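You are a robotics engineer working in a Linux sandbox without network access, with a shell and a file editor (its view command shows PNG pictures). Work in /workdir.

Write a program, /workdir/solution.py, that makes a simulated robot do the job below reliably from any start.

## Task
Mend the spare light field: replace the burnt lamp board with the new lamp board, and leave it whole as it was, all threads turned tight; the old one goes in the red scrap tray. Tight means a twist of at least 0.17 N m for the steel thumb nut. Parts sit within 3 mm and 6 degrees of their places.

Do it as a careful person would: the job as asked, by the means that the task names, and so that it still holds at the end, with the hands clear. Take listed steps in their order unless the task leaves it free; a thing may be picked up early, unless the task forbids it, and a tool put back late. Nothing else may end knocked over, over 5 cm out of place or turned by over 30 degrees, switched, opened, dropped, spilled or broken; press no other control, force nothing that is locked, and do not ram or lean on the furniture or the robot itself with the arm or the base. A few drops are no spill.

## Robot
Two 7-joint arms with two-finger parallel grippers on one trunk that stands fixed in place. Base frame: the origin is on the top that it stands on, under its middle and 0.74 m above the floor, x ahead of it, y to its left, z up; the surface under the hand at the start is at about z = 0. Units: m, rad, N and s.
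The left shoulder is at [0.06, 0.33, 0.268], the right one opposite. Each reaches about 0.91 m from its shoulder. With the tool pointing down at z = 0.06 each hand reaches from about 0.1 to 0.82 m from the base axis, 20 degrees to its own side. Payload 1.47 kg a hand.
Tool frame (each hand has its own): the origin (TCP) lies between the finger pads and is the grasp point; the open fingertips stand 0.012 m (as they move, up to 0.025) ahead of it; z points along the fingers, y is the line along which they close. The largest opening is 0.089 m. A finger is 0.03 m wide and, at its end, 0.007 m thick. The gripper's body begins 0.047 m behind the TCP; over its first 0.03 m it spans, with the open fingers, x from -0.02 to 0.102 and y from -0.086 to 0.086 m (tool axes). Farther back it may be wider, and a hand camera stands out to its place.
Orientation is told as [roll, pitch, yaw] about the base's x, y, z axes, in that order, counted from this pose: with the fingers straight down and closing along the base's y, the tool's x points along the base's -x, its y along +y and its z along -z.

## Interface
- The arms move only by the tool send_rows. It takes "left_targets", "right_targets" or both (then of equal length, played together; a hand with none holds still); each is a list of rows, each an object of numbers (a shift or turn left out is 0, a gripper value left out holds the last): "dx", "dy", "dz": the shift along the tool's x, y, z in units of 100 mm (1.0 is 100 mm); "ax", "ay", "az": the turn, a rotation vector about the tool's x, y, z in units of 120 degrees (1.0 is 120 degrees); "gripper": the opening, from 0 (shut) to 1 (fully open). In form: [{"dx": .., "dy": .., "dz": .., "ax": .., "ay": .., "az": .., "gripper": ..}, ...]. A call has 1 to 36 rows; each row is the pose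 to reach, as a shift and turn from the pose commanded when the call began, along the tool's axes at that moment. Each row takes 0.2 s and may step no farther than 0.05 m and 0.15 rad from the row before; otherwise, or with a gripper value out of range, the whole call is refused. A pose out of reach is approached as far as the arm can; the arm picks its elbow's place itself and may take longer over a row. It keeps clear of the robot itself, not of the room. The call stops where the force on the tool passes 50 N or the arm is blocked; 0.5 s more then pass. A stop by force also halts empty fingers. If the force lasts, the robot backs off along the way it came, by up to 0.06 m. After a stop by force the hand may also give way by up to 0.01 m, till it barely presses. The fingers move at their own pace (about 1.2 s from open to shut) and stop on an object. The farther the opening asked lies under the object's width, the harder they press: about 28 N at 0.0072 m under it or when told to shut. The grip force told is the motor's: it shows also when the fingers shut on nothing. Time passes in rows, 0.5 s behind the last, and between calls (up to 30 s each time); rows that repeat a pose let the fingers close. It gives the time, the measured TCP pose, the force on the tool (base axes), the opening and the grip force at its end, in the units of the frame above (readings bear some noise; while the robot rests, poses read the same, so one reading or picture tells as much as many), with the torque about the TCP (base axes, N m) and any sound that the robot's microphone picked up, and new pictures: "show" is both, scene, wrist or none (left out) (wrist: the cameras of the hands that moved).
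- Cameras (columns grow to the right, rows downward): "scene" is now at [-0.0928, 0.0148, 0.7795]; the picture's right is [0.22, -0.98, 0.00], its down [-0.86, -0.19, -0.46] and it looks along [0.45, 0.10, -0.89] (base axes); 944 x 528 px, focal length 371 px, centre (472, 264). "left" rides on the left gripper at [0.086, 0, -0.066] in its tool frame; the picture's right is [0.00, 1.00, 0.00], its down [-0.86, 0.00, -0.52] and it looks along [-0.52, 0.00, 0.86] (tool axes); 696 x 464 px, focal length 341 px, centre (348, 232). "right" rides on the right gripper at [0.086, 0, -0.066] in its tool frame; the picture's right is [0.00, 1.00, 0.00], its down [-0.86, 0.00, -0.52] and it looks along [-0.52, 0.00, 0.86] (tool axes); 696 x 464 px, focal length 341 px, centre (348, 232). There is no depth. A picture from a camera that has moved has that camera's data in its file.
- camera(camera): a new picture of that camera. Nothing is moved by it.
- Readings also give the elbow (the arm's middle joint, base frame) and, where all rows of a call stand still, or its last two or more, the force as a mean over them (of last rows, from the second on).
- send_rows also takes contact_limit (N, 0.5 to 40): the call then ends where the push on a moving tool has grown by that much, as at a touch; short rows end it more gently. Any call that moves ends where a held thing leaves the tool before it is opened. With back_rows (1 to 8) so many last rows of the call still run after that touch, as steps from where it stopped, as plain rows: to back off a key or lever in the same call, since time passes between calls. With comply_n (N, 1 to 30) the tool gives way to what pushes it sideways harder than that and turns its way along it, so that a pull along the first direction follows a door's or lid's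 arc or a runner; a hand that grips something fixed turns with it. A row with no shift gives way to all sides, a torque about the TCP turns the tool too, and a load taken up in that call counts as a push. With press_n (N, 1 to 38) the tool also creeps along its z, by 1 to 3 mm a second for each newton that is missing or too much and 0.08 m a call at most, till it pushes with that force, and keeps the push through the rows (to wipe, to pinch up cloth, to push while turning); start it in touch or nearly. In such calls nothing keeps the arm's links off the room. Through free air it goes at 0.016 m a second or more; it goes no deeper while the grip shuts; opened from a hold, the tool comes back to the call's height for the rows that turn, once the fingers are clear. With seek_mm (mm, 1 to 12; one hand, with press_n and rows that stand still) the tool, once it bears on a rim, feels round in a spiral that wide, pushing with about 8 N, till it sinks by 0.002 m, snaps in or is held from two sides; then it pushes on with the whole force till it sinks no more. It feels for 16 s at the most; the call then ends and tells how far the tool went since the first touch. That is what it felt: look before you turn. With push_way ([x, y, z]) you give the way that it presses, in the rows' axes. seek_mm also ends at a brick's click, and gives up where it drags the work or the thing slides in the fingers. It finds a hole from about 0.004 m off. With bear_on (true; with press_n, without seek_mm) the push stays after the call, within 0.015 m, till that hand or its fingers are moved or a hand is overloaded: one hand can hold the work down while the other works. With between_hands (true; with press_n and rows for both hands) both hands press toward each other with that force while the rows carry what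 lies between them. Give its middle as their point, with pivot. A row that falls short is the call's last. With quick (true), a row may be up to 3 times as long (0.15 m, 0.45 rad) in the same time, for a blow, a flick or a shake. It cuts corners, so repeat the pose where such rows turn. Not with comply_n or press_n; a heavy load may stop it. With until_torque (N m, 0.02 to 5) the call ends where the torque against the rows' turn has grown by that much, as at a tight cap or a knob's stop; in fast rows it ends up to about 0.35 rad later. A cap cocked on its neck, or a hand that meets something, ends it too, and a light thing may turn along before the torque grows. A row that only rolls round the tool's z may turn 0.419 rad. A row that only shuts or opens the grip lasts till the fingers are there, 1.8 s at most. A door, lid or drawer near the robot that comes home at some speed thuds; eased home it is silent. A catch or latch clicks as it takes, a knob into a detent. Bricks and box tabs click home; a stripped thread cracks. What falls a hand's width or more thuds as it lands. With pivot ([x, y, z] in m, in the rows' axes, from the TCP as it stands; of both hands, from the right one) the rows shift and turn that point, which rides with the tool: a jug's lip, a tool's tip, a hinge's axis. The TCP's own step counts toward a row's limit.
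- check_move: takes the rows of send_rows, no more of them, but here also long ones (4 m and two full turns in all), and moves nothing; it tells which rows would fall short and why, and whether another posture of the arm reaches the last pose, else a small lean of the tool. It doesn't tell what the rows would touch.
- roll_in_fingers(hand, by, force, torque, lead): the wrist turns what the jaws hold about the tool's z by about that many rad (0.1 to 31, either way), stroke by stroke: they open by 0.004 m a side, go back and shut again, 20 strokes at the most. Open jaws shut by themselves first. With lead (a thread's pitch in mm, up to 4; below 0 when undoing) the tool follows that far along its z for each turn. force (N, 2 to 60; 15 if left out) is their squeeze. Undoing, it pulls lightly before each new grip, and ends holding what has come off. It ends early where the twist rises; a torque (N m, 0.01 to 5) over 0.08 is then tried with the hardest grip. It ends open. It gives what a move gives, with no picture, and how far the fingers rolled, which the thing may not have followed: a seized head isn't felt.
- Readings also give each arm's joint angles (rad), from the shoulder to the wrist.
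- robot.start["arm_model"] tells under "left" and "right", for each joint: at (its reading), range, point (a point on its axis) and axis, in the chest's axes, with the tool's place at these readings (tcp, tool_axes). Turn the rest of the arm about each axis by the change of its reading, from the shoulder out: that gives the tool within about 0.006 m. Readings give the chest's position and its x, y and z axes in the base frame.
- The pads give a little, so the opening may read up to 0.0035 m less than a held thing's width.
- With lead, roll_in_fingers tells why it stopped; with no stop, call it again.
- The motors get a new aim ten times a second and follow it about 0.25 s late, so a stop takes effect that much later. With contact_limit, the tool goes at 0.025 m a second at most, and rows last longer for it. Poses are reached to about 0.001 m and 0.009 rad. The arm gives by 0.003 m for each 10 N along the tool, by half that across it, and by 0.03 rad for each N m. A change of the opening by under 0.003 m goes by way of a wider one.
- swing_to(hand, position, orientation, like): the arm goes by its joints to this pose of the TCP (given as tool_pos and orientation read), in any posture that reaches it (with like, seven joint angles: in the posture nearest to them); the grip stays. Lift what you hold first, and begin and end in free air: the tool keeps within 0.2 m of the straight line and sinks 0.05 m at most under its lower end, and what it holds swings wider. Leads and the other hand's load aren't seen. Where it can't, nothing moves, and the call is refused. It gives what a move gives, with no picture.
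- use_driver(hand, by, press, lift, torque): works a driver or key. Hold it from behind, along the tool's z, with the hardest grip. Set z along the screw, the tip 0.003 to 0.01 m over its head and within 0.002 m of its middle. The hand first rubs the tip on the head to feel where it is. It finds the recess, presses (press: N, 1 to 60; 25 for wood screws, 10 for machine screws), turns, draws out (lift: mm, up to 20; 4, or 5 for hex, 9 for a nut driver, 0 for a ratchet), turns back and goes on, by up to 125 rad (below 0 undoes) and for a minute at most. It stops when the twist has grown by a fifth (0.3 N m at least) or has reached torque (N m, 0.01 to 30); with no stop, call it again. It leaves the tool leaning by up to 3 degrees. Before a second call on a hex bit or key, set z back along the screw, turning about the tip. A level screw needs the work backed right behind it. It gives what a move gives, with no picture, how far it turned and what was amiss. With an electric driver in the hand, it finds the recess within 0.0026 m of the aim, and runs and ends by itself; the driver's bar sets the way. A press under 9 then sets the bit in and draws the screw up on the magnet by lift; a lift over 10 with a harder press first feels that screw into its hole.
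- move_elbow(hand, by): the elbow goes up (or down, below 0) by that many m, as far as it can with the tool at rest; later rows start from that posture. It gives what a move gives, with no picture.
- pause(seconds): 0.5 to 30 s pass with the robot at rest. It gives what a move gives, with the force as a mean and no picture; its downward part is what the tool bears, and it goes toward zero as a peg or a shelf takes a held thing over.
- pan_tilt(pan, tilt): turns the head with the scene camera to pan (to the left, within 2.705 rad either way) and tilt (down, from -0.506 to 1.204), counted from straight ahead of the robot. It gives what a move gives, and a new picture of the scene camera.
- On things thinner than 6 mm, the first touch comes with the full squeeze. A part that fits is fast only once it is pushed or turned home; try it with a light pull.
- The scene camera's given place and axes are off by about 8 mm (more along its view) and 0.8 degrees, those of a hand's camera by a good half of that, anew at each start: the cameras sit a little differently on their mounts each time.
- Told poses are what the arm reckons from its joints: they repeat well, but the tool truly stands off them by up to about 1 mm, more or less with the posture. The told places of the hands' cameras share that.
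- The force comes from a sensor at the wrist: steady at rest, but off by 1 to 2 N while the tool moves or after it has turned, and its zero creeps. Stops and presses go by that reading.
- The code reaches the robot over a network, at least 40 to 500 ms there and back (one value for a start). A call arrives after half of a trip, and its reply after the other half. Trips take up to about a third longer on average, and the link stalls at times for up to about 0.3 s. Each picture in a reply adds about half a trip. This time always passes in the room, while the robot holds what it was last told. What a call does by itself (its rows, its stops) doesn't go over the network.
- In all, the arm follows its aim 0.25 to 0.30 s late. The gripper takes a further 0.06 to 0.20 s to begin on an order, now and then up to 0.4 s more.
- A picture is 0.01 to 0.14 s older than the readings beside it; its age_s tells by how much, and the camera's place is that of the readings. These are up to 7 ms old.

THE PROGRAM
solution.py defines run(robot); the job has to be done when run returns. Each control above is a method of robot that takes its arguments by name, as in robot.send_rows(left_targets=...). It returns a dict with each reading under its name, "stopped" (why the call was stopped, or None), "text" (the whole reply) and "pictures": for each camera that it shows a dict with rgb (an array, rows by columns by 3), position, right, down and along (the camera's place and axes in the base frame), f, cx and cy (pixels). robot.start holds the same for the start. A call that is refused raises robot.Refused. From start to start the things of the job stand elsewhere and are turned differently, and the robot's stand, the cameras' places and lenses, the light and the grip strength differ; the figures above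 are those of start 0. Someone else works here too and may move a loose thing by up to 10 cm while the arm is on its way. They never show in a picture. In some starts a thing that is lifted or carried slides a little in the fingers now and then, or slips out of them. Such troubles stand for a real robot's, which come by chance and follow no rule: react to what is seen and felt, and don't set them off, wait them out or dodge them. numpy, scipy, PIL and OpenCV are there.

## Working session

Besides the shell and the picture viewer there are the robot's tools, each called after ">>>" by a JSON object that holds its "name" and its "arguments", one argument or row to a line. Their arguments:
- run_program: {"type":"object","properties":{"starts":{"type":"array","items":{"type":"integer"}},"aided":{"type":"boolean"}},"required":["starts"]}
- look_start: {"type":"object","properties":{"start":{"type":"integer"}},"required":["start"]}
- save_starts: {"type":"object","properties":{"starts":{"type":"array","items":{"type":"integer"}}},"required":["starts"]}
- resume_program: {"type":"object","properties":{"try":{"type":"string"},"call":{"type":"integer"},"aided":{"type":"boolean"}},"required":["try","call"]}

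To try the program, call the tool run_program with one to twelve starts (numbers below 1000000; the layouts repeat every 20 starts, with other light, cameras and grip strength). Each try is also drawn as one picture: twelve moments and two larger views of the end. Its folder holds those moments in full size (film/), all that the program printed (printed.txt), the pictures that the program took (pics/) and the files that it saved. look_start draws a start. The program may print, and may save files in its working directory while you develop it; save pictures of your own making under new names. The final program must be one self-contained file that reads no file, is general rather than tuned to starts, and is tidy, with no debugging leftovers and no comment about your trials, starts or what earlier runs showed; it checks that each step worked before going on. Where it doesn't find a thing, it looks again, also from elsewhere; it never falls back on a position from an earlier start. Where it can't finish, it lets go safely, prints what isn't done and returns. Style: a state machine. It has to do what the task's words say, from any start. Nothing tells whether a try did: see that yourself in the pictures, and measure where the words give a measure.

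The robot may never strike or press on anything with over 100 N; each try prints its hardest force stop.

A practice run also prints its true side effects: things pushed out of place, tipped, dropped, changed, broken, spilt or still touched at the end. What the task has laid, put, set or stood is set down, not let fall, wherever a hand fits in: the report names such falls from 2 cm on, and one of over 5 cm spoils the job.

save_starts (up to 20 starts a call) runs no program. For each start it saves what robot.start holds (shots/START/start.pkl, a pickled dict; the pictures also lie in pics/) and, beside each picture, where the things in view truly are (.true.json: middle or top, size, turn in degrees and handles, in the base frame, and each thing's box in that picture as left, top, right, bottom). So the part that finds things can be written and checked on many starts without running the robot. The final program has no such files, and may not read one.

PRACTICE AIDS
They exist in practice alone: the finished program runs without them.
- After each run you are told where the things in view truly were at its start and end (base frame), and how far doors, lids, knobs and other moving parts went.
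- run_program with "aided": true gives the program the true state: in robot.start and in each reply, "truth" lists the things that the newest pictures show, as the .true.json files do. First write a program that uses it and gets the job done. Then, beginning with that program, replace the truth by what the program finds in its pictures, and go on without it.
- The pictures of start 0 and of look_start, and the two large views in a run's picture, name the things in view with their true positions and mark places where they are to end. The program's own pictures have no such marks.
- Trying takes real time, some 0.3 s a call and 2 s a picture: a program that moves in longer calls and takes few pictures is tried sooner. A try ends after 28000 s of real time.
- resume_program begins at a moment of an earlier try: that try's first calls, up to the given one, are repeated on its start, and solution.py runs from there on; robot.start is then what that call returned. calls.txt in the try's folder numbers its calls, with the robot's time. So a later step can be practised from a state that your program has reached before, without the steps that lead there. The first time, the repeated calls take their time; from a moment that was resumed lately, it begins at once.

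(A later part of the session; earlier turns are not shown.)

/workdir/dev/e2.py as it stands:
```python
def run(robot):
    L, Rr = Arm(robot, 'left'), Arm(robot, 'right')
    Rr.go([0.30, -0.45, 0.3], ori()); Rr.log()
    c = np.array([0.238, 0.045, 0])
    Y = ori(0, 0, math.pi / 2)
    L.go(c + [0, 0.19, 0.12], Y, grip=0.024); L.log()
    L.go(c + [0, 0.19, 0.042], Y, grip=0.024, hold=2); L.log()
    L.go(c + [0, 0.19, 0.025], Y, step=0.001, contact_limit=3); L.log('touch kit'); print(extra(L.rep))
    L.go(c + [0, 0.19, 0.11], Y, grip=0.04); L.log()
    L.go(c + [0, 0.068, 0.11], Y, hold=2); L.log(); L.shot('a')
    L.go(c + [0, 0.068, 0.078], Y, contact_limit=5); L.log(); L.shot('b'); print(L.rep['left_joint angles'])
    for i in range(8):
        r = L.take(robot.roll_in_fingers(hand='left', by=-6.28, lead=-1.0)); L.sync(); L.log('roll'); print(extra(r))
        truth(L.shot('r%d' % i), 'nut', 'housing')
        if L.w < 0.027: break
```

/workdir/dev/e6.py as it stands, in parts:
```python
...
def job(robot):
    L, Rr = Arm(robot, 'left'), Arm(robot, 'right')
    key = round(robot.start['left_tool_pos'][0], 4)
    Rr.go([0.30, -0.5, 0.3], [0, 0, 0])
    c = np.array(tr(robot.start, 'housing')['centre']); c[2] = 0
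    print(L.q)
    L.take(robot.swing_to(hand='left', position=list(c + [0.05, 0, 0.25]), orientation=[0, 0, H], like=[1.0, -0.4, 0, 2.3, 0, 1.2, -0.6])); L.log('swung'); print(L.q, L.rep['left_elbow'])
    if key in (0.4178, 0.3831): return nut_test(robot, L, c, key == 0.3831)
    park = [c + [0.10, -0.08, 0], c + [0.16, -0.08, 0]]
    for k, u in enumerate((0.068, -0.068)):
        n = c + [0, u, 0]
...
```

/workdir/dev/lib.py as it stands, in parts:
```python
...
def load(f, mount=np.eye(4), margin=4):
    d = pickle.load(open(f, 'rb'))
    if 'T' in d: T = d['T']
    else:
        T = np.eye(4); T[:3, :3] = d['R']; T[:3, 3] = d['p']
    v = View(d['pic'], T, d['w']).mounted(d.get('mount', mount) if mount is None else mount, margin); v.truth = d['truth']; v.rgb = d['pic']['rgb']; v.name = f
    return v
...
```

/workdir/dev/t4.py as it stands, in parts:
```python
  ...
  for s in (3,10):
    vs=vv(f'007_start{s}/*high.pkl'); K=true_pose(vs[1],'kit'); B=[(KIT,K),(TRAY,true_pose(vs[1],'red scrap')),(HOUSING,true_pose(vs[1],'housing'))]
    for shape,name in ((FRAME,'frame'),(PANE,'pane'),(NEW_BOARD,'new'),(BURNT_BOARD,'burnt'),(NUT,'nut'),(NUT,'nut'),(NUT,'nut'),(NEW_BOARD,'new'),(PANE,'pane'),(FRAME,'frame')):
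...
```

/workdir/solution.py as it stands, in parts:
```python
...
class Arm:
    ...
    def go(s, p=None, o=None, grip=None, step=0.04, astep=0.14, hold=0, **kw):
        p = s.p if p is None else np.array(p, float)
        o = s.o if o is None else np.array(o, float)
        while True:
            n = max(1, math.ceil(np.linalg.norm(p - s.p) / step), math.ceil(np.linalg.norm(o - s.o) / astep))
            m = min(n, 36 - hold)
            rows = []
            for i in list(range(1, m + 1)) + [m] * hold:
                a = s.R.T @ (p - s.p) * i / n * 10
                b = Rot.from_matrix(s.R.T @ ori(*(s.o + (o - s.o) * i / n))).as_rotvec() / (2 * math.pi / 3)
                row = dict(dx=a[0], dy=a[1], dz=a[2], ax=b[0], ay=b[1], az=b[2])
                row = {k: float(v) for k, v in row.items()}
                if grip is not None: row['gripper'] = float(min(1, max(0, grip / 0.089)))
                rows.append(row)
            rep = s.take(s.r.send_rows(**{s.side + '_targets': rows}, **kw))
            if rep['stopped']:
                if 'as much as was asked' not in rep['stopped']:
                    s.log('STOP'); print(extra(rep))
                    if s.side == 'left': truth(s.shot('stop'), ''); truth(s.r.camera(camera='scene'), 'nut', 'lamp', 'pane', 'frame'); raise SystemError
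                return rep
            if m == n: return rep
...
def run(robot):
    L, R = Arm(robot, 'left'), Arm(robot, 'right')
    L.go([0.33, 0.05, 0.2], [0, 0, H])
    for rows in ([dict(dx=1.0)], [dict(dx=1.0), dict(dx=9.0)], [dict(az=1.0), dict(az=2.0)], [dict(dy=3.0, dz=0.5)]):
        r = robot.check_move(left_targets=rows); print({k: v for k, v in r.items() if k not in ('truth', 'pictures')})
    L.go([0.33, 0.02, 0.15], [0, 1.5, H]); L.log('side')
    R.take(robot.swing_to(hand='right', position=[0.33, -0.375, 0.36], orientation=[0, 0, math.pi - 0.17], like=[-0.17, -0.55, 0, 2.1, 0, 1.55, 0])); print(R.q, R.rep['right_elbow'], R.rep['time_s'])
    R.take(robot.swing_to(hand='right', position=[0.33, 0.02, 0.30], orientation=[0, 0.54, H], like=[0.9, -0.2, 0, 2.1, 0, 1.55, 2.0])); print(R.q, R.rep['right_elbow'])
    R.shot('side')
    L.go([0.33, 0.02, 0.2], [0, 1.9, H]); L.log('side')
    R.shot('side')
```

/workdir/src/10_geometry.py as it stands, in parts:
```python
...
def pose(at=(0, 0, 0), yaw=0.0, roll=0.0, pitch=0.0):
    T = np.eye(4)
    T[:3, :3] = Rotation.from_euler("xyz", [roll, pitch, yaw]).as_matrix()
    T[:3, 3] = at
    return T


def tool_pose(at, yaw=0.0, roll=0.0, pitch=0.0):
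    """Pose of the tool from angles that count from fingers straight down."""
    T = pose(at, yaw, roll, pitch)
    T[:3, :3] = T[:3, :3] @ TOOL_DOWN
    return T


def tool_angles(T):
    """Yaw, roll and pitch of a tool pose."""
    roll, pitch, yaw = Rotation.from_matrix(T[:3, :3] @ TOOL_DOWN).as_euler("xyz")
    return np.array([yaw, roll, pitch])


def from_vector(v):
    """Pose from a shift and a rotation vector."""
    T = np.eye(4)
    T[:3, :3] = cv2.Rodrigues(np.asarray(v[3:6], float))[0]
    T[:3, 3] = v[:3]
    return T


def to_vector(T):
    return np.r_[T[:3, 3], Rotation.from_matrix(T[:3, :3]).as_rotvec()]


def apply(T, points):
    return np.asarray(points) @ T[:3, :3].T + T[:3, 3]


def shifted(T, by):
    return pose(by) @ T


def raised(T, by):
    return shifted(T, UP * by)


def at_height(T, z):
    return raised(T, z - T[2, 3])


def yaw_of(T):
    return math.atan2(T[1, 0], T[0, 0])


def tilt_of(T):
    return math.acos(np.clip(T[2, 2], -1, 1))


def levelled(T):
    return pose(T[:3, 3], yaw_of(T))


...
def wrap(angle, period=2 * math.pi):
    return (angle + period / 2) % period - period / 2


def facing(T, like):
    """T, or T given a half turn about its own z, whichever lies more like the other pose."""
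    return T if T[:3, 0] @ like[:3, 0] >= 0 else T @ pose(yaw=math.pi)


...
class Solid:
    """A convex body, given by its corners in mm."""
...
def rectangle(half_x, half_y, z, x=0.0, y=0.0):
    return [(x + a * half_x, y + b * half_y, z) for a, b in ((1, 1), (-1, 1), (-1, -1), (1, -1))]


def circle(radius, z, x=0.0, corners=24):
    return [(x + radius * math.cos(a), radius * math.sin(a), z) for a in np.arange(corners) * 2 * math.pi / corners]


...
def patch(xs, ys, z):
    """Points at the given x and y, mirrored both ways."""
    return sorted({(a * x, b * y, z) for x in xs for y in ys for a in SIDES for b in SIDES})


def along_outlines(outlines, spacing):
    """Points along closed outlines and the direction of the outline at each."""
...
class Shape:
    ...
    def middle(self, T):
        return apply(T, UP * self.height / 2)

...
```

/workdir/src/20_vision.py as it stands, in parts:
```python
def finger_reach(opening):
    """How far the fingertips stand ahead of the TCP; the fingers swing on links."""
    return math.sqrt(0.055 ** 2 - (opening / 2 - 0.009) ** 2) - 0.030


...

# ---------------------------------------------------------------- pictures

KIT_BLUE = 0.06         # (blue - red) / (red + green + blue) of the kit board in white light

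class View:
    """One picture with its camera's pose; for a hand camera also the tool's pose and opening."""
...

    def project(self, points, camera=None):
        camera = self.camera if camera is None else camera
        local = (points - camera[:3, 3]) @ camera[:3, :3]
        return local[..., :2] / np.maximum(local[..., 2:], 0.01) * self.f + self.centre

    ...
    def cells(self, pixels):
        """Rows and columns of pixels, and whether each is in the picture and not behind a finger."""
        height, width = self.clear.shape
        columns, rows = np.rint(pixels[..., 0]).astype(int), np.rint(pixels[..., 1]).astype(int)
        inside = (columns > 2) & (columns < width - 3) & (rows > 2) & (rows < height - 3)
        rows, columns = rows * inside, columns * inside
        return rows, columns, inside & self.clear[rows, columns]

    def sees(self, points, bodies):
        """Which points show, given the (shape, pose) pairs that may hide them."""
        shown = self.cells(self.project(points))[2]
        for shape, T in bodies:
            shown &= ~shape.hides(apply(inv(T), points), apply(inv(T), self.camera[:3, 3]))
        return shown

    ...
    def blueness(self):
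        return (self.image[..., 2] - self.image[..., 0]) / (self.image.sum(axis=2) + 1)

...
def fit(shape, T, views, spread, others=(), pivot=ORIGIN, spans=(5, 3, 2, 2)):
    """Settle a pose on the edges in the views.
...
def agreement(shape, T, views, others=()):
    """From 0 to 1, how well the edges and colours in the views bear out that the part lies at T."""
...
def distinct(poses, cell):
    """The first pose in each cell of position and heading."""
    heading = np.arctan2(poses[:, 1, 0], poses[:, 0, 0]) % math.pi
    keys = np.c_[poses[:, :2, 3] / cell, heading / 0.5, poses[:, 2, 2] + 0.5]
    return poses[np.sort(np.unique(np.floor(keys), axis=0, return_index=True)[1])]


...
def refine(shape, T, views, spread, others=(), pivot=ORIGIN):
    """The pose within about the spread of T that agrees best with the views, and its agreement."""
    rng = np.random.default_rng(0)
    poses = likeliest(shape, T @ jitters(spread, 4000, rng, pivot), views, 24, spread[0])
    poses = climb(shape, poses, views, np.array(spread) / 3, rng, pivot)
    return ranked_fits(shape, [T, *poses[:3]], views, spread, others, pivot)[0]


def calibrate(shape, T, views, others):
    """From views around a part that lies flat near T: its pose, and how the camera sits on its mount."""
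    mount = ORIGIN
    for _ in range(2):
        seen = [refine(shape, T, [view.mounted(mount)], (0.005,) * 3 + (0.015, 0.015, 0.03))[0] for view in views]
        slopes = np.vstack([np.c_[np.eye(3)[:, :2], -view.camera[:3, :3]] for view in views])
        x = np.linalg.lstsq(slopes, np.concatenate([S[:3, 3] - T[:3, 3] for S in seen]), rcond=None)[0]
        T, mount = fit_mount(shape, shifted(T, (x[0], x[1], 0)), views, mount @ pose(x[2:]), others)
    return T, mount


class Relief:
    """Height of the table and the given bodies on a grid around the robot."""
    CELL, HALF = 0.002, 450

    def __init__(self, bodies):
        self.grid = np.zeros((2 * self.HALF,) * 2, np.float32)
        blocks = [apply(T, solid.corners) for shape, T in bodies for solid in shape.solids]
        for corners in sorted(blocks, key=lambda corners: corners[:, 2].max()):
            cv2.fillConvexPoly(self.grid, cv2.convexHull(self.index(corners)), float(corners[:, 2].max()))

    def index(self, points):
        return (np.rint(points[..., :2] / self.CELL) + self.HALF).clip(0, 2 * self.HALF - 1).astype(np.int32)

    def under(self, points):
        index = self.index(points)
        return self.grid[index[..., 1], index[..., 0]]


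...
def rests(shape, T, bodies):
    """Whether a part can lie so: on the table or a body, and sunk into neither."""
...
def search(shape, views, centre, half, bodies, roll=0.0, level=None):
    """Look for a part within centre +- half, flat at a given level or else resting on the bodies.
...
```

```bash
cd /workdir; cat > src/00_head.py <<'E'
"""Replace the burnt lamp board of the spare light field.

The left hand does the work and the right arm stays aside. Parts are found by fitting their outlines to the
pictures of the hand's camera: before each grasp, in the hand, and again after they are set down. Job, at the
end of the file, is the state machine.
"""
import copy
import math
from collections import Counter, namedtuple
from dataclasses import dataclass
from enum import Enum
from functools import cached_property, partial
from itertools import product

import cv2
import numpy as np
from numpy.linalg import inv, norm
from scipy.spatial import ConvexHull
from scipy.spatial.transform import Rotation

MM = 0.001
SIDES = (-1, 1)


class Mishap(Exception):
    """A step went wrong; a new attempt may still succeed."""

E
python - <<'E'
v=open('src/20_vision.py').read()
v=v.replace('''    def project(self, points, camera=None):''','''    def without(self, bodies):
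        """A copy in which the outlines of these (shape, pose) pairs are masked as well."""
        mask = np.zeros(self.clear.shape, np.uint8)
        for shape, T in bodies:
            shown = self.sees(apply(T, shape.points), bodies)
            ends = shape.points[shown, None] + 2 * MM * shape.tangents[shown, None] * [[-1], [1]]
            cv2.polylines(mask, list(self.project(apply(T, ends)).round().astype(np.int32)), False, 1, 4)
        other = copy.copy(self)
        other.clear = self.clear & (mask == 0)
        return other

    def project(self, points, camera=None):''')
v=v.replace('''    """Height of the table and the given bodies on a grid around the robot."""''','''    """Height of the table and the given bodies, widened by a margin, on a grid around the robot."""''')
v=v.replace("    def __init__(self, bodies):\n        self.grid","    def __init__(self, bodies, margin=0.0):\n        self.grid")
v=v.replace('''float(corners[:, 2].max()))

    def index''','''float(corners[:, 2].max()))
        self.grid = cv2.dilate(self.grid, np.ones((1 + 2 * round(margin / self.CELL),) * 2, np.uint8))

    def index''')
open('src/20_vision.py','w').write(v)
E
cat > src/30_hand.py <<'E'


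# ---------------------------------------------------------------- the working hand

FULL_OPENING = 0.089
WORK_YAW = math.pi / 2
MIDDLE_YAW = 2.0                            # yaw of the tool with the wrist in the middle of its range
STROKE_YAWS = (-math.pi / 6, 3 * math.pi / 2)
THREAD_LEAD = MM / (2 * math.pi)            # rise of a nut for each rad


def lean_and_yaw(T):
    """A tool's orientation as a turn about the vertical and then a lean, given as a rotation vector."""
    axis = np.cross(-UP, T[:3, 2])
    lean = axis / max(norm(axis), 1e-9) * math.atan2(norm(axis), -T[2, 2])
    return lean, yaw_of(cv2.Rodrigues(-lean)[0] @ T[:3, :3] @ TOOL_DOWN)


def hand_points(opening):
    """Points on the fingers, the gripper, its camera and the wrist, in the tool frame."""
    y, tip = opening / 2 / MM, finger_reach(opening) / MM
    fingers = [rectangle(15, half, tip - back, y=s * (y + half))
               for s in SIDES for back, half in ((0, 3.5), (5, 3.5), (10, 7), (20, 7), (32, 7))]
    body = [rectangle(20, y + 25, tip - 46), rectangle(20, 55 + 0.7 * y, -50)]
    body += [rectangle(45, 25, z, x=65) for z in (-47, -95)] + [circle(58, z) for z in (-110, -170, -230)]
    return np.vstack([along_outlines(fingers, 3)[0], along_outlines(body, 10)[0]])


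def row(change, opening=None):
    """One row of send_rows from a change of pose in the tool frame."""
    values = to_vector(change) / np.repeat([0.1, 2 * math.pi / 3], 3)
    entries = dict(zip(("dx", "dy", "dz", "ax", "ay", "az"), values.tolist()))
    return entries if opening is None else dict(entries, gripper=opening / FULL_OPENING)


class Hand:
    """The left hand: its latest readings, its moves and its camera."""

    def __init__(self, robot):
        self.robot = robot
        self.mount, self.kit_blue = ORIGIN, KIT_BLUE
        self.held_width = None
        self.note(robot.start)
        self.lens = inv(self.tool) @ View(robot.start["pictures"]["left"]).told

    def note(self, reply):
        roll, pitch, yaw = reply["left_orientation"]
        self.tool = tool_pose(reply["left_tool_pos"], yaw, roll, pitch)
        self.joints = reply["left_joint angles"]
        wound = MIDDLE_YAW + self.joints[6]
        self.yaw = wound + wrap(lean_and_yaw(self.tool)[1] - wound)
        self.width = reply["left_grip_width"]
        self.force = np.array(reply["left_contact_force"])
        self.twist = reply["left_torque"][2]

    def send(self, rows, **options):
        """Play rows; gives the reason why they were stopped, if they were."""
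        reply = self.robot.send_rows(left_targets=rows, **options)
        self.note(reply)
        if self.held_width and ("left the tool" in str(reply["stopped"]) or self.width < 0.4 * self.held_width):
            self.held_width = None
            raise Mishap("the part slipped out of the fingers")
        return reply["stopped"]

    def way(self, T, stride, turn=0.13):
        """Tool poses on the straight way to T, turning the way round that the wrist allows."""
        lean, yaw = lean_and_yaw(T)
        start = np.r_[self.tool[:3, 3], lean_and_yaw(self.tool)[0], self.yaw]
        change = np.r_[T[:3, 3], lean, MIDDLE_YAW + wrap(yaw - MIDDLE_YAW)] - start
        count = max(1, math.ceil(norm(change[:3]) / stride), math.ceil(norm(change[3:]) / turn))
        states = start + np.outer(np.arange(1, count + 1) / count, change)
        return [from_vector(state[:6]) @ tool_pose((0, 0, 0), state[6]) for state in states]

    def follow(self, T, stride, opening=None, **options):
        poses = self.way(T, stride)
        for first in range(0, len(poses), 36):
            stopped = self.send([row(inv(self.tool) @ P, opening) for P in poses[first:first + 36]], **options)
            if stopped or not self.is_at(poses[:first + 36][-1], 0.005, 0.02):
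                return stopped
        return None

    def is_at(self, T, distance, angle):
        error = to_vector(inv(self.tool) @ T)
        return norm(error[:3]) < distance and norm(error[3:]) < angle

    def reaches(self, T):
        rows = [row(inv(self.tool) @ P) for P in self.way(T, 0.1, 0.5)]
        return "fall short" not in self.robot.check_move(left_targets=rows)["text"]

    def move(self, T, opening=None):
        """Go straight to T through free air, as far as the arm can."""
        stopped = self.follow(T, 0.025 if self.held_width else 0.04, opening)
        if stopped:
            raise Mishap(f"a move was {stopped}")

    def settle(self, T):
        """Go to T as exactly as the arm can."""
        for _ in range(4):
            if self.is_at(T, 0.25 * MM, 0.004):
                return
            self.move(T)
        if not self.is_at(T, 2 * MM, 0.02):
            raise Mishap("the arm fell short of a pose")

    def feel(self, T, stride=2 * MM, limit=3.0):
        """Go slowly toward T; tells whether something stopped the hand on the way."""
        return self.follow(T, stride, contact_limit=limit) is not None

    def straighten(self, T):
        """Swing to T with the elbow up."""
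        yaw, roll, pitch = tool_angles(T).tolist()
        self.note(self.robot.swing_to(hand="left", position=T[:3, 3].tolist(), orientation=[roll, pitch, yaw],
                                      like=[0.9, -0.4, 0.0, 2.2, 0.0, 1.3, yaw - MIDDLE_YAW]))

    def open(self, opening):
        self.held_width = None
        for _ in range(2):
            if not self.send([row(ORIGIN, opening)] * 2):
                return

    def close(self, width):
        """Shut the fingers on something that should be about this wide."""
        self.send([row(ORIGIN, 0)] * 2)
        if abs(self.width - width) > 3.5 * MM:
            raise Mishap("the fingers did not close on the part")
        self.held_width = self.width

    def stroke(self, axis, undo, heights, hold=False, **options):
        """Grip a nut on this upright axis and turn it to the end of the wrist's stroke, following the thread.

        The TCP stays between the two heights. Unless told to hold, the fingers then open and turn back.
        Tells whether the stroke was cut short.
        """
        start, end = STROKE_YAWS if undo else STROKE_YAWS[::-1]

        def at(yaw, turned, opening=None):
            z = np.clip(axis[2] + THREAD_LEAD * (turned - start), *heights)
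            return row(inv(self.tool) @ tool_pose((axis[0], axis[1], z), yaw), opening)

        rows = [at(start, start, 0)] + [at(yaw, yaw) for yaw in np.linspace(start, end, 14)[1:]]
        if not hold:
            rows += [at(yaw, end, NUT_OPENING) for yaw in np.linspace(end, start, 14)]
        return self.send(rows, **options) is not None

    def sighting(self, point, distance, yaw, pitch):
        """The tool pose from which the camera sees a point at this distance, clear of the fingers."""
        T = tool_pose((0, 0, 0), yaw, pitch=pitch)
        return shifted(T, point - apply(T @ self.lens, np.array([0, -0.2, 1]) * distance))

    def look(self):
        picture = self.robot.camera(camera="left")["pictures"]["left"]
        return View(picture, self.tool, self.width, self.kit_blue).mounted(self.mount)
E
cat > src/40_bench.py <<'E'


# ---------------------------------------------------------------- parts and ways to hold them

Grip = namedtuple("Grip", "tool width opening cost")        # tool is a pose in the part's frame
NUT_OPENING = 0.036


def grips_at(point, depth, width, openings, yaws=(0,), roll=0.0, pitches=(0, -0.3, 0.3), cost=0.0):
    """Ways to hold a point of a part with the fingertips up to depth beyond it; lengths in mm."""
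    return [Grip(tool_pose(np.array(point) * MM, yaw, roll, pitch)
                 @ pose((aside * MM, 0, (depth - back) * MM - finger_reach(width * MM)), flip),
                 width * MM, opening * MM,
                 cost + 0.5 * (pitch != 0) + 0.1 * back + 0.05 * abs(aside) + 0.05 * (openings[0] - opening))
            for yaw, pitch, opening, back, aside, flip
            in product(yaws, pitches, openings, (0, 2, 4, 6), (0, -4, 4, -8, 8), (0, math.pi))]


NUT_GRIPS = (grips_at((0, 0, 9), 6, 24, (36, 29), yaws=np.arange(12) * math.pi / 12, pitches=(0,))
             + grips_at((0, 0, 9), 5, 24, (36, 29), pitches=np.arange(1, 24) * math.pi / 12))
FRAME_GRIPS = [grip for x, y, _ in patch((34,), (48.45,), 0)
               for grip in grips_at((x, y, 14.3), 5, 7, (20,), roll=-math.copysign(0.17, y))]
PANE_GRIPS = [grip for s in SIDES for grip in grips_at((0, 63 * s, 10), 5.5, 6, (19,))]
BOARD_GRIPS = grips_at((0, 0, 12), 6.5, 14, (28,)) + grips_at((0, 0, 12), 6.5, 22, (34,), (math.pi / 2,), cost=0.6)
BACKDROP = Solid([(400 * s, y, z) for s in SIDES for y, z in ((-158, 0), (-350, 265), (-500, 265), (-500, 0))])


@dataclass(eq=False)
class Part:
    """A thing on the bench. seat is its place in the housing's frame, level the height at which it always lies."""
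    name: str
    shape: Shape
    grips: list = None
    seat: np.ndarray = None
    level: float = None
    pose: np.ndarray = None

    @property
    def body(self):
        return self.shape, self.pose

    def lay(self, T):
        """Note where it lies. A nut has no heading, so it gets the one that keeps its y axis level."""
        if self.shape is NUT:
            upright = tilt_of(T) < 0.12
            T = pose(NUT.middle(T), 0 if upright else math.atan2(T[1, 2], T[0, 2]), pitch=0 if upright else tilt_of(T))
            self.pose = T @ pose(-UP * NUT.height / 2)
        else:
            self.pose = facing(levelled(T) if tilt_of(T) < 0.015 else T, pose(yaw=WORK_YAW))

    def is_at(self, T, aside=2.5 * MM, above=1.8 * MM):
        """Whether no corner is farther than that from where it would be at T."""
        P = self.pose @ pose(yaw=yaw_of(inv(self.pose) @ T)) if self.shape is NUT else facing(self.pose, T)
        errors = apply(P, self.shape.corners) - apply(T, self.shape.corners)
        return norm(errors[:, :2], axis=1).max() < aside and np.abs(errors[:, 2]).max() < above


# ---------------------------------------------------------------- finding and handling parts

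KIT_TOP = 0.009
SEEN = 0.5              # agreement from which a part counts as seen
HEADROOM = 0.015        # between the hand or its load and what they pass over
IN_HAND = np.array([0.003, 0.001, 0.005, 0.05, 0.1, 0.02])


class Bench:
    """What is known about the things on the bench, and the skills that act on them."""

    def __init__(self, hand):
        self.hand = hand
        self.kit = Part("kit board", KIT, level=0.0)
        self.tray = Part("scrap tray", TRAY, level=KIT_TOP)
        self.housing = Part("housing", HOUSING, level=KIT_TOP)
        self.burnt = Part("burnt lamp board", BURNT_BOARD, BOARD_GRIPS, pose((0, 0, 0.008)))
        self.new = Part("new lamp board", NEW_BOARD, BOARD_GRIPS, pose((0, 0, 0.008)))
        self.pane = Part("pane", PANE, PANE_GRIPS, pose((0, 0, 0.032)))
        self.frame = Part("frame", FRAME, FRAME_GRIPS, pose((0, 0, 0.035)))
        self.nuts = [Part("thumb nut", NUT, NUT_GRIPS, pose((0.068 * s, 0, 0.041))) for s in SIDES]
        self.parts = [self.kit, self.tray, self.housing, self.burnt, self.new, self.pane, self.frame, *self.nuts]
        self.load, self.in_hand, self.opening = None, None, FULL_OPENING
        self.views = []

    def bodies(self, *but):
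        return [part.body for part in self.parts if part.pose is not None and part not in (self.load, *but)]

    def seat(self, part):
        return self.housing.pose @ part.seat

    def seated(self, part, above=1.8 * MM):
        return part.seat is not None and part.pose is not None and part.is_at(self.seat(part), above=above)

    # -- moving about

    def has_room(self, T, opening):
        """Whether the hand at T touches nothing; the leaflet leans back behind the kit board."""
        points = apply(T, hand_points(opening))
        room = [points[:, 2], BACKDROP.distance(apply(inv(self.kit.pose), points))]
        return np.min(room + [shape.distance(points, P) for shape, P in self.bodies()]) > 0.3 * MM

    def travel(self, T, opening=None):
        """Take the hand and its load to T, over the top of what lies on the way."""
        hand = self.hand
        points = hand_points(max(hand.width, opening or 0))
        if self.load:
            points = np.vstack([points, apply(self.in_hand, np.vstack([self.load.shape.corners, self.load.shape.points]))])
        relief = Relief(self.bodies(), margin=0.012)
        height = 0
        for P in [hand.tool] + hand.way(T, 0.01, 0.08):
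            swept = apply(P, points)
            height = max(height, P[2, 3] + HEADROOM + (relief.under(swept) - swept[:, 2]).max())
        if hand.tool[2, 3] < height - 2 * MM:
            hand.move(at_height(hand.tool, height))
        if T[2, 3] < height - 2 * MM:
            hand.move(at_height(T, height), opening)
        hand.move(T, opening)

    # -- looking

    def view_from(self, point, distance, yaw, pitch):
        self.travel(self.hand.sighting(point, distance, yaw, pitch), FULL_OPENING)
        return self.hand.look()

    def overview(self, yaw=0.0):
        """Views from high above that take in the kit board and the table around it."""
        places = (0.18, 0.04, -0.08) if yaw == 0 else (0.22, 0.0, -0.18)
        return [self.view_from(apply(self.kit.pose, (u, 0, 0)), 0.38, yaw, 0.34) for u in places]

    def confirm(self, part, guess):
        """Look closely at a guessed pose from two sides; if the part is there, note its exact pose."""
        distance = 0.15 + 0.55 * part.shape.half[0]
        self.views = [self.view_from(part.shape.middle(guess), distance, WORK_YAW, pitch) for pitch in (0.5, 0)]
        spread = (0.004, 0.004, 0.003, 0.06, 0.06, 0.06) if part.level is None else (0.004, 0.004, MM, 0.002, 0.002, 0.05)
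        others = self.bodies(part)
        T, score = refine(part.shape, guess, self.views, spread, others)
        if score < SEEN or not rests(part.shape, T, others):
            return False
        part.lay(T)
        return True

    def candidates(self, part, views):
        """Poses where the views suggest that the part lies, the likeliest first."""
        bodies = self.bodies(part)
        views = [view.without(bodies) for view in views]
        centre = apply(self.kit.pose, (0, 0.045, 0))
        found = [guess for roll in part.shape.rolls
                 for guess in search(part.shape, views, centre, (0.21, 0.4), bodies, roll, part.level)]
        poses = [T for T, score in sorted(found, key=lambda guess: -guess[1]) if score > 0.35]
        return distinct(np.array(poses), 0.02)[:3] if poses else []

    def locate(self, part):
        """Find a part: where it was last seen, or else anywhere on and around the kit board."""
        if part.pose is not None and self.confirm(part, part.pose):
            return
        part.pose = None
        for yaw in (0.0, WORK_YAW):
            if any(self.confirm(part, guess) for guess in self.candidates(part, self.overview(yaw))):
                return
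        raise Mishap(f"the {part.name} is nowhere to be seen")

    def locate_field(self):
        """Find the housing by its topmost layer and its studs; what is mounted on it goes along."""
        mounted = [self.housing] + [part for part in self.parts if self.seated(part, above=0.012)]
        top = next((part for part in (self.frame, self.pane) if part in mounted), self.housing)
        poses = {part: part.pose for part in mounted}
        try:
            if not self.confirm(top, top.pose):
                for part in mounted:
                    part.pose = None
                twin = Part(top.name, top.shape, level=poses[top][2, 3])
                self.locate(twin)
                top.pose = twin.pose
            change = levelled(top.pose) @ inv(levelled(at_height(poses[top], top.pose[2, 3])))
            poses = {part: top.pose if part is top else change @ T for part, T in poses.items()}
        finally:
            for part, T in poses.items():
                part.pose = T
        if top is not self.housing and not any(nut in mounted for nut in self.nuts):
            self.housing.lay(fit(HOUSING, self.housing.pose, self.views, (MM, MM, 1e-5, 1e-4, 1e-4, 0.01),
                                 self.bodies(self.housing), spans=(3, 2, 2)))

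    def look_in_hand(self):
        """Measure how the load sits in the fingers, where it may have slid."""
        view = self.hand.look()
        pivot = inv(self.in_hand) @ pose((0, 0, 0.019))
        for spread in (IN_HAND, IN_HAND * (1.5, 1.5, 1.5, 3, 4, 2)):
            T, score = refine(self.load.shape, view.tool @ self.in_hand, [view], spread, self.bodies(), pivot)
            if score > SEEN:
                self.in_hand, self.load.pose = inv(view.tool) @ T, T
                return
        raise Mishap(f"the {self.load.name} cannot be made out in the hand")

    # -- picking and placing

    def choose_grip(self, part):
        """The handiest grip that has room, and with which the part can be turned upright or toward it."""
        ranked = []
        for grip in part.grips:
            T = part.pose @ grip.tool
            lean = math.acos(np.clip(min(-T[2, 2], -(righted(part.pose) @ grip.tool)[2, 2]), -1, 1))
            if lean < 1.0:
                awkward = 0.1 * abs(wrap(lean_and_yaw(T)[1] - WORK_YAW)) - 2 * T[0, 3] + 0.1 * T[1, 3]
                ranked.append((grip.cost + 2 * lean ** 2 + awkward, grip))
        for _, grip in sorted(ranked, key=lambda entry: entry[0]):
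            if self.has_room(part.pose @ grip.tool, grip.opening) and self.hand.reaches(part.pose @ grip.tool):
                return grip
        raise Mishap(f"there is no way to grip the {part.name}")

    def reach_for(self, part, grip):
        """Put the open fingers around a part that was just located, with a last look on the way."""
        hand, others = self.hand, self.bodies(part)
        self.opening = grip.opening
        self.travel(part.pose @ grip.tool @ pose(-UP * 0.028), grip.opening)
        view = hand.look()
        T = fit(part.shape, part.pose, self.views + [view], (MM, MM, MM, 0.02, 0.02, 0.02), others)
        if agreement(part.shape, T, [view], others) < 0.8 * SEEN:
            raise Mishap(f"the {part.name} is no longer where it was")
        part.lay(T)
        goal = facing(part.pose, T) @ grip.tool
        hand.settle(goal @ pose(-UP * 0.017))
        if hand.feel(goal, 3 * MM, 4.0) and not hand.is_at(goal, 2.5 * MM, 0.05):
            raise Mishap(f"the fingers met something on their way to the {part.name}")

    def take_up(self, part, by):
        """Lift the gripped part gently until it is free."""
        self.load, self.in_hand = part, inv(self.hand.tool) @ part.pose
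        top = raised(self.hand.tool, by)
        if self.hand.feel(top, limit=4.0) and self.hand.feel(top, limit=4.0):
            self.let_go()
            raise Mishap(f"the {part.name} does not come free")
        self.look_in_hand()

    def pick(self, part):
        """Take a part that was just located into the hand."""
        grip = self.choose_grip(part)
        self.reach_for(part, grip)
        self.hand.close(grip.width)
        self.take_up(part, 0.028)

    def tool_for(self, goal):
        """The handiest tool pose that puts the load at the goal, or at its like."""
        if self.load.shape is NUT:
            T = goal @ inv(self.in_hand)
            turn = pose(NUT.middle(goal), WORK_YAW - lean_and_yaw(T)[1]) @ pose(-NUT.middle(goal))
            return turn @ T if norm(lean_and_yaw(T)[0]) < 0.3 else T
        return min((goal @ pose(yaw=yaw) @ inv(self.in_hand) for yaw in (0, math.pi)),
                   key=lambda T: abs(wrap(lean_and_yaw(T)[1] - WORK_YAW)))

    def lower(self, goal, entry=0.0):
        """Lower the load to the goal from the height at which it enters its place; tells whether it arrived."""
        self.travel(self.tool_for(raised(goal, entry + HEADROOM)))
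        self.look_in_hand()
        if entry:
            self.hand.settle(self.tool_for(raised(goal, entry + 2 * MM)))
        self.hand.feel(self.tool_for(raised(goal, -2 * MM)))
        self.look_in_hand()
        return self.load.shape.lowest(self.load.pose) < self.load.shape.lowest(goal) + 3 * MM

    def let_go(self):
        """Open the fingers and draw them back."""
        part, self.load = self.load, None
        self.hand.open(self.opening)
        if part:
            part.lay(self.hand.tool @ self.in_hand)
        self.hand.move(self.hand.tool @ pose(-UP * 0.025))

    def free_spot(self, part):
        """A pose on the kit board near the part that is clear, and leaves room for the covers still to come off."""
        taken = self.bodies(self.kit)
        for cover in (self.frame, self.pane):
            if cover is not part and self.seated(cover) and part.shape is NUT:
                taken.append((cover.shape, clear_pose(cover, self.kit.pose, taken)))
        return clear_pose(part, self.kit.pose, taken)

    def put_aside(self):
        """Set the load down on a free spot of the kit board."""
        self.lower(self.free_spot(self.load))
        self.let_go()


def righted(T):
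    """T turned upright where it is; only onto its side if it is nearly upside down."""
    axis = np.cross(T[:3, 2], UP)
    angle = tilt_of(T) - (math.pi / 2 if tilt_of(T) > 2.1 else 0)
    return from_vector(np.r_[T[:3, 3], axis / max(norm(axis), 1e-9) * angle]) @ shifted(T, -T[:3, 3])


def clear_pose(part, kit, taken):
    """Where on the kit board to lay a part: near to where it is, with room for the fingers around it."""
    half = part.shape.half
    u, v = (np.arange(-reach, reach, 0.005) for reach in KIT.half - half - (0.02 if part.shape is NUT else 0))
    spots = np.array(list(product(u, v, [KIT_TOP])))
    room = np.full(len(spots), 0.03 if part.shape is NUT else 0.02)
    for shape, T in taken:
        corners = apply(inv(kit) @ T, shape.corners)[:, :2]
        apart = np.maximum(corners.min(axis=0) - spots[:, :2], spots[:, :2] - corners.max(axis=0)) - half
        room = np.minimum(room, apart.max(axis=1))
    spots = apply(kit, spots)
    spot = spots[np.argmax(30 * room - norm(spots[:, :2] - part.pose[:2, 3], axis=1))]
    T = righted(part.pose) if part.shape is NUT else kit
    T = shifted(T, spot - part.shape.middle(T))
    return raised(T, KIT_TOP - part.shape.lowest(T))
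E
cat > src/50_job.py <<'E'


# ---------------------------------------------------------------- the job

THREAD = 0.0065         # how far a nut rises from tight until it is off the thread
STUD_TOP = 0.053        # in the housing's frame
TIGHT = 0.28            # N m, well over the 0.17 asked for
NUT_TCP = 0.028         # height of the TCP over a nut's underside while it is turned
NUDGES = [(0, 0), (0, 0), (0.9, 0), (-0.9, 0), (0, 0.9), (0, -0.9), (1, 1), (-1, -1), (1, -1), (-1, 1)]
ATTEMPTS = 6


class State(Enum):
    SURVEY = "find the light field and the kit"
    UNDO_FIRST_NUT = "undo the first thumb nut"
    UNDO_SECOND_NUT = "undo the second thumb nut"
    TAKE_OFF_FRAME = "take off the frame"
    TAKE_OFF_PANE = "take off the pane"
    SCRAP_BOARD = "lay the burnt lamp board in the scrap tray"
    FIT_BOARD = "fit the new lamp board"
    FIT_PANE = "put the pane back"
    FIT_FRAME = "put the frame back"
    FASTEN_FIRST_NUT = "turn the first thumb nut tight"
    FASTEN_SECOND_NUT = "turn the second thumb nut tight"
    CHECK = "check the finished work"


class Job:
    """Works through the states in order. A mishap leads by way of recover back into the same state."""

    def __init__(self, robot):
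        self.robot, self.hand = robot, Hand(robot)
        self.bench = bench = Bench(self.hand)
        self.pending = set(State)
        self.actions = {
            State.SURVEY: self.survey,
            State.UNDO_FIRST_NUT: partial(self.undo, bench.nuts[0]),
            State.UNDO_SECOND_NUT: partial(self.undo, bench.nuts[1]),
            State.TAKE_OFF_FRAME: partial(self.take_off, bench.frame),
            State.TAKE_OFF_PANE: partial(self.take_off, bench.pane),
            State.SCRAP_BOARD: self.scrap,
            State.FIT_BOARD: partial(self.mount, bench.new),
            State.FIT_PANE: partial(self.mount, bench.pane),
            State.FIT_FRAME: partial(self.mount, bench.frame),
            State.FASTEN_FIRST_NUT: partial(self.fasten, bench.nuts[0]),
            State.FASTEN_SECOND_NUT: partial(self.fasten, bench.nuts[1]),
            State.CHECK: self.check,
        }

    def run(self):
        attempts = Counter()
        while self.pending:
            state = next(state for state in State if state in self.pending)
            attempts[state] += 1
            if attempts[state] > ATTEMPTS:
                print("Not done:", "; ".join(state.value for state in State if state in self.pending))
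                return
            try:
                self.actions[state]()
                self.pending.remove(state)
            except (Mishap, self.robot.Refused) as trouble:
                print(f"Could not {state.value} yet: {trouble}")
                self.recover()
        print("Done: the light field is closed with the new lamp board, and the burnt one lies in the scrap tray.")

    def recover(self):
        """Set down whatever is held, and bring the empty hand up into the clear."""
        bench, hand = self.bench, self.hand
        if bench.load and not hand.held_width:
            bench.load.pose, bench.load = None, None
        for action in (self.unload, bench.let_go, self.withdraw):
            try:
                action()
            except (Mishap, self.robot.Refused) as trouble:
                print(f"While backing off: {trouble}")

    def unload(self):
        """Lower the load onto a free spot by touch alone."""
        bench = self.bench
        if bench.load:
            T = bench.tool_for(bench.free_spot(bench.load))
            bench.travel(raised(T, 0.09))
            self.hand.feel(raised(T, -0.01))

    def withdraw(self):
        hand = self.hand
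        hand.move(at_height(hand.tool, max(hand.tool[2, 3], 0.2)))
        if self.bench.kit.pose is not None:
            hand.straighten(tool_pose(self.bench.kit.pose[:3, 3] + UP * 0.27, WORK_YAW))

    # -- states

    def survey(self):
        bench, hand = self.bench, self.hand
        for part in bench.parts:
            part.pose = None
        self.find_kit()
        self.park_right_arm()
        self.withdraw()
        views = bench.overview()
        rows, columns, clear = views[1].cells(views[1].project(apply(bench.kit.pose, KIT.spots * (0.8, 0.7, 1))))
        hand.kit_blue = np.median(views[1].blueness[rows, columns][clear])
        for view in views:
            view.kit_blue = hand.kit_blue
        level = KIT_TOP + bench.frame.seat[2, 3]
        frame, score = search(FRAME, views[1:2], bench.kit.pose[:3, 3], (0.2, 0.35), [], level=level)[0]
        if score < 0.2:
            raise Mishap("the light field is nowhere to be seen")
        self.calibrate(frame)
        for view in views:
            view.mounted(hand.mount)
        bench.kit.lay(search(KIT, views, bench.kit.pose[:3, 3], (0.04, 0.04), [], level=0.0)[0][0])
        for part in (bench.tray, bench.new):
            guesses = bench.candidates(part, views)
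            if not any(bench.confirm(part, guess) for guess in guesses):
                bench.locate(part)

    def find_kit(self):
        """Find the kit board with the head's camera, turning the head if need be."""
        for pan in (None, 0.0, 0.5, -0.5):
            reply = self.robot.start if pan is None else self.robot.pan_tilt(pan=pan, tilt=1.1)
            view = View(reply["pictures"]["scene"])
            T, score = search(KIT, [view], np.array([0.38, 0.0]), (0.25, 0.4), [], level=0.0)[0]
            if score > 0.4:
                self.bench.kit.lay(T)
                return
        raise Mishap("the kit board is nowhere to be seen")

    def park_right_arm(self):
        aside = min(0.0, self.bench.kit.pose[1, 3] - 0.1)
        bearing = math.atan2(aside, 0.27)
        self.robot.swing_to(hand="right", position=[0.33, aside - 0.33, 0.38], orientation=[0, 0, bearing + math.pi],
                            like=[bearing, -0.55, 0.0, 2.1, 0.0, 1.55, 0.0])

    def calibrate(self, frame):
        """Look at the closed light field from all round, to learn its pose and that of the hand's camera."""
        bench, hand = self.bench, self.hand
        bench.frame.lay(frame)
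        views = []
        for yaw, pitch in ((0, 0.2), (WORK_YAW, 0.54), (WORK_YAW, 0), (math.pi, 0.2), (4.4, 0.2)):
            hand.move(tool_pose(frame[:3, 3] + UP * 0.075, yaw, pitch=pitch))
            views.append(hand.look())
        frame, mount = calibrate(FRAME, frame, views, [])
        if min(agreement(FRAME, frame, [view.mounted(mount)]) for view in views) < SEEN:
            raise Mishap("the views of the light field do not agree")
        hand.mount = mount
        bench.housing.lay(frame @ inv(bench.frame.seat))
        for part in (bench.burnt, bench.pane, bench.frame, *bench.nuts):
            part.lay(bench.seat(part))

    def grip_nut(self, nut, undo):
        """Put the open fingers around a nut on its stud; gives the lowest and highest TCP for turning it."""
        yaw = STROKE_YAWS[0] if undo else STROKE_YAWS[1]
        nut.lay(pose(nut.pose[:3, 3]))
        self.bench.reach_for(nut, Grip(tool_pose(UP * NUT_TCP, yaw), 0.024, NUT_OPENING, 0))
        lowest = self.bench.seat(nut)[2, 3] + NUT_TCP
        return lowest, lowest + THREAD

    def undo(self, nut):
        bench, hand = self.bench, self.hand
        bench.locate_field()
        bench.locate(nut)
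        if not bench.seated(nut, above=0.012):
            return self.clear_away(nut)
        heights = self.grip_nut(nut, undo=True)
        axis = nut.pose[:3, 3] + UP * NUT_TCP
        rise = THREAD_LEAD * np.ptp(STROKE_YAWS)
        strokes = max(2, math.ceil((heights[1] - axis[2]) / rise + 0.7))
        for count in range(strokes):
            if hand.stroke(axis + UP * rise * count, True, heights, hold=count == strokes - 1):
                raise Mishap("the hand was stopped while it turned the nut")
        hand.close(0.024)
        nut.lay(pose(hand.tool[:3, 3] - UP * NUT_TCP))
        bench.take_up(nut, 0.02)
        bench.put_aside()
        bench.locate(nut)
        return self.clear_away(nut)

    def clear_away(self, part):
        """See to it that a part that was just located lies flat and by itself."""
        bench = self.bench
        for _ in range(3):
            if tilt_of(part.pose) < 0.25 and part.pose[2, 3] < KIT_TOP + 2.5 * MM:
                return
            bench.pick(part)
            bench.put_aside()
            bench.locate(part)
        raise Mishap(f"the {part.name} does not lie flat")

    def take_off(self, cover):
        if self.bench.seated(cover):
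            self.bench.locate_field()
        else:
            self.bench.locate(cover)
        self.clear_away(cover)

    def in_tray(self):
        bench = self.bench
        return bench.burnt.is_at(raised(bench.tray.pose, 0.004), aside=0.03, above=3 * MM)

    def scrap(self):
        bench = self.bench
        bench.locate(bench.tray)
        bench.locate_field()
        bench.locate(bench.burnt)
        if self.in_tray():
            return
        bench.pick(bench.burnt)
        if not bench.lower(raised(bench.tray.pose, 0.004)):
            raise Mishap("the burnt lamp board did not reach the tray's floor")
        bench.let_go()
        bench.locate(bench.burnt)
        if not self.in_tray():
            raise Mishap("the burnt lamp board does not lie in the tray")

    def mount(self, part, short=0.0):
        """Put a part on its seat, or that much short of it."""
        bench, hand = self.bench, self.hand
        bench.locate_field()
        bench.locate(part)
        if bench.seated(part, above=short + 1.8 * MM):
            return
        if tilt_of(part.pose) > 0.25:
            self.clear_away(part)
        goal = raised(bench.seat(part), short)
        entry = 0.008 if part is bench.new else STUD_TOP - part.seat[2, 3] - short
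        bench.pick(part)
        for nudge in NUDGES:
            if not bench.has_room(bench.tool_for(raised(goal, 2 * MM)), bench.opening):
                raise Mishap(f"the {part.name} sits badly in the hand")
            if bench.lower(goal @ pose(np.r_[nudge, 0] * MM), entry) and part.is_at(goal, 3 * MM, 3 * MM):
                break
            hand.feel(raised(hand.tool, goal[2, 3] + entry + 4 * MM - part.shape.lowest(part.pose)), limit=6.0)
        else:
            raise Mishap(f"the {part.name} does not go into its place")
        bench.let_go()
        bench.locate(part)
        if not bench.seated(part, above=short + 1.8 * MM):
            raise Mishap(f"the {part.name} does not sit in its place")

    def fasten(self, nut):
        bench, hand = self.bench, self.hand
        self.mount(nut, short=THREAD)
        heights = self.grip_nut(nut, undo=False)
        axis = nut.pose[:3, 3] + UP * NUT_TCP
        fall = THREAD_LEAD * np.ptp(STROKE_YAWS)
        if not any(hand.stroke(axis - UP * fall * count, False, heights, until_torque=0.12) for count in range(11)):
            raise Mishap("the nut does not draw tight")
        self.pull_tight(tool_pose((axis[0], axis[1], heights[0]), hand.yaw))
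        bench.let_go()
        nut.lay(at_height(nut.pose, heights[0] - NUT_TCP))
        bench.locate(nut)
        if not bench.seated(nut):
            raise Mishap("the nut is not down on the frame")

    def pull_tight(self, T):
        """Grip the run-down nut afresh and turn it in small steps until the wrist measures enough twist."""
        hand = self.hand
        hand.open(NUT_OPENING)
        hand.settle(T @ pose(yaw=round((hand.yaw - math.pi) / (math.pi / 6)) * math.pi / 6))
        rest = hand.twist
        hand.close(0.024)
        for _ in range(40):
            if hand.twist - rest >= TIGHT:
                return
            hand.send([row(pose(yaw=0.05))])
        raise Mishap("the fingers slip before the nut is tight")

    def check(self):
        bench = self.bench
        bench.locate_field()
        bench.locate(bench.tray)
        bench.locate(bench.burnt)
        if not self.in_tray():
            self.pending.add(State.SCRAP_BOARD)
            raise Mishap("the burnt lamp board has left the tray")
        self.withdraw()


def run(robot):
    Job(robot).run()
E
cat > dev/spy.py <<'E'


# ======================= dev only
import pickle, time, builtins, traceback
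np.set_printoptions(suppress=True, precision=2, linewidth=200)
_f = open('log.txt', 'w')
G = dict(t=0, n=0, truth=[], pic=0, job=None)
def log(*a): builtins.print('%6.1f #%d' % (G['t'], G['n']), *a, file=_f, flush=True)
def print(*a): builtins.print(*a); log('PRINT', *a)
TN = {'kit board': 'kit', 'scrap tray': 'red scrap', 'housing': 'housing', 'burnt lamp board': 'burnt', 'new lamp board': 'new', 'pane': 'pane', 'frame': 'field frame', 'thumb nut': 'nut'}
SN = {KIT: 'kit', TRAY: 'red scrap', HOUSING: 'housing', BURNT_BOARD: 'burnt', NEW_BOARD: 'new', PANE: 'pane', FRAME: 'field frame', NUT: 'nut'}
def err(shape, T):
    if T is None: return 'none'
    m = shape.middle(T); s = '%s %s y%.1f t%.1f' % (SN[shape], (m * 1000).round(1), math.degrees(yaw_of(T)), math.degrees(tilt_of(T)))
    c = [t for t in G['truth'] if SN[shape] in t['name'] and 'centre' in t]
    if c:
        t = min(c, key=lambda t: norm(m - t['centre']))
        s += ' ERR %s y%s t%s' % (((m - t['centre']) * 1000).round(1), t['yaw'], t['tilt'])
    return s
class Spy:
    def __init__(s, r): s.r = r; s.start = r.start; s.Refused = r.Refused
    def __getattr__(s, name):
        def call(**k):
            if name == 'send_rows' and 'inject' in G: G['inject'](s.r, k)
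            G['n'] += 1
            rep = getattr(s.r, name)(**k)
            G['t'] = rep.get('time_s', G['t'])
            if rep.get('truth'): G['truth'] = rep['truth']
            if name == 'camera':
                h, b = G['job'].hand, G['job'].bench; p = dict(rep['pictures'][k['camera']]); p['rgb'] = cv2.imencode('.png', p['rgb'])[1]
                pickle.dump(dict(pic=p, T=h.tool, w=h.width, mount=h.mount, kb=h.kit_blue, truth=rep.get('truth'), parts=[q.pose for q in b.parts], load=b.parts.index(b.load) if b.load else None, in_hand=b.in_hand), open('v%04d.pkl' % G['n'], 'wb'))
            elif name == 'check_move':
                if 'short' in rep['text']: log('   check', rep['text'][:200])
            elif 'left_tool_pos' in rep:
                log('      .', name[:4], len(k.get('left_targets', [])), {a: b for a, b in k.items() if np.isscalar(b)} or '', 'p', (np.array(rep['left_tool_pos']) * 1000).round(1), 'o', rep['left_orientation'], 'F', rep['left_contact_force'], 'Tz', rep['left_torque'][2], 'w', rep['left_grip_width'], 'q', np.round(rep['left_joint angles'], 1),
                    ('STOP ' + rep['stopped'][:90]) if rep['stopped'] else '', [a + ' ' + str(rep[a])[:60] for a in rep if 'reach' in a or 'sound' in a or 'hardest' in a or 'heard' in a] or '')
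            return rep
        return call
def after(owner, name, fn, before=None):
    old = owner[name] if isinstance(owner, dict) else getattr(owner, name)
    def new(*a, **k):
        if before: before(*a, **k)
        r = old(*a, **k)
        if fn: fn(r, *a, **k)
        return r
    if isinstance(owner, dict): owner[name] = new
    else: setattr(owner, name, new)
after(globals(), 'refine', lambda r, shape, T, views, *a, **k: log('   refine%d' % len(views), err(shape, r[0]), 'q%.2f' % r[1]))
after(globals(), 'search', lambda r, shape, *a, **k: log('   search', SN[shape], [err(shape, T) + ' q%.2f' % q for T, q in r[:2]]))
after(globals(), 'calibrate', lambda r, shape, T, views, o: log('   calib', err(shape, r[0]), to_vector(r[1]) * 1000, np.array([agreement(shape, r[0], [v.mounted(r[1])]) for v in views])))
after(Bench, 'confirm', lambda r, b, p, g: r or log('  NOT CONFIRMED', p.name))
after(Bench, 'locate_field', lambda r, b: log('  field', err(HOUSING, b.housing.pose)))
after(Bench, 'reach_for', lambda r, b, p, g: log('  reached', err(p.shape, p.pose), 'cost %.2f' % g.cost, to_vector(g.tool)[:3] * 1000))
after(Bench, 'look_in_hand', lambda r, b: log('  in hand', b.in_hand[:3, 3] * 1000, np.degrees(tool_angles(inv(b.in_hand)))))
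after(Bench, 'lower', lambda r, b, g, *a: log('  lowered', r, 'goal', g[:3, 3] * 1000, 'off', (b.load.pose[:3, 3] - g[:3, 3]) * 1000, 'tilt %.1f' % math.degrees(tilt_of(b.load.pose))))
for n in ('survey', 'undo', 'take_off', 'scrap', 'mount', 'fasten', 'check', 'recover', 'pull_tight'):
    after(Job, n, None, (lambda n: lambda j, *a, **k: log('STATE', n, getattr(a[0], 'name', '') if a else ''))(n))
def snapshot(job):
    h, b = job.hand, job.bench
    pickle.dump(dict(mount=h.mount.tolist(), kb=float(h.kit_blue), lens=h.lens.tolist(), parts=[None if p.pose is None else p.pose.tolist() for p in b.parts], pending=[s.name for s in job.pending]), open('s%04d.pkl' % G['n'], 'wb'))
def run(robot):
    spy = Spy(robot)
    if RESUME: spy.start = dict(robot.pause(seconds=0.5), pictures=robot.camera(camera='left')['pictures'])
    job = G['job'] = Job(spy)
    if RESUME:
        G['n'] = RESUME['n'] + 2
        job.hand.mount, job.hand.kit_blue = np.array(RESUME['mount']), RESUME['kb']
        for p, T in zip(job.bench.parts, RESUME['parts']): p.pose = None if T is None else np.array(T)
        job.pending = {State[n] for n in RESUME['pending']}
    for s in State: after(job.actions, s, None, lambda: snapshot(job))
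    if 'setup' in G: G['setup'](job, robot)
    t = time.process_time()
    try: job.run()
    except SystemError: print('dev stop')
    except Exception: print(traceback.format_exc()[-900:])
    log('END cpu', time.process_time() - t)
E
cat > dev/build.py <<'E'
"""build.py [final] | [dev] [resume=runs/X/sNNNN.pkl] [extra files]"""
import sys, glob, pickle, re
s = ''.join(open(f).read() for f in sorted(glob.glob('/workdir/src/*.py')))
if 'final' not in sys.argv:
    r = [a[7:] for a in sys.argv if a.startswith('resume=')]
    s += '\nRESUME = %r\n' % (dict(pickle.load(open(r[0], 'rb')), n=int(r[0][-8:-4])) if r else None) + open('/workdir/dev/spy.py').read()
    s += ''.join(open(a).read() for a in sys.argv[1:] if a.endswith('.py'))
open('/workdir/solution.py', 'w').write(s)
compile(s, 'solution.py', 'exec')
E
python dev/build.py final && time python -c "import solution" && python -m pyflakes solution.py; python dev/build.py dev; df -h /workdir | tail -1; du -sh runs
```

```text
/dev/vda        252G  1.9G   80G   3% /
446M	runs
real	0m1.058s
user	0m0.902s
sys	0m0.125s
python3.13: No module named pyflakes
```

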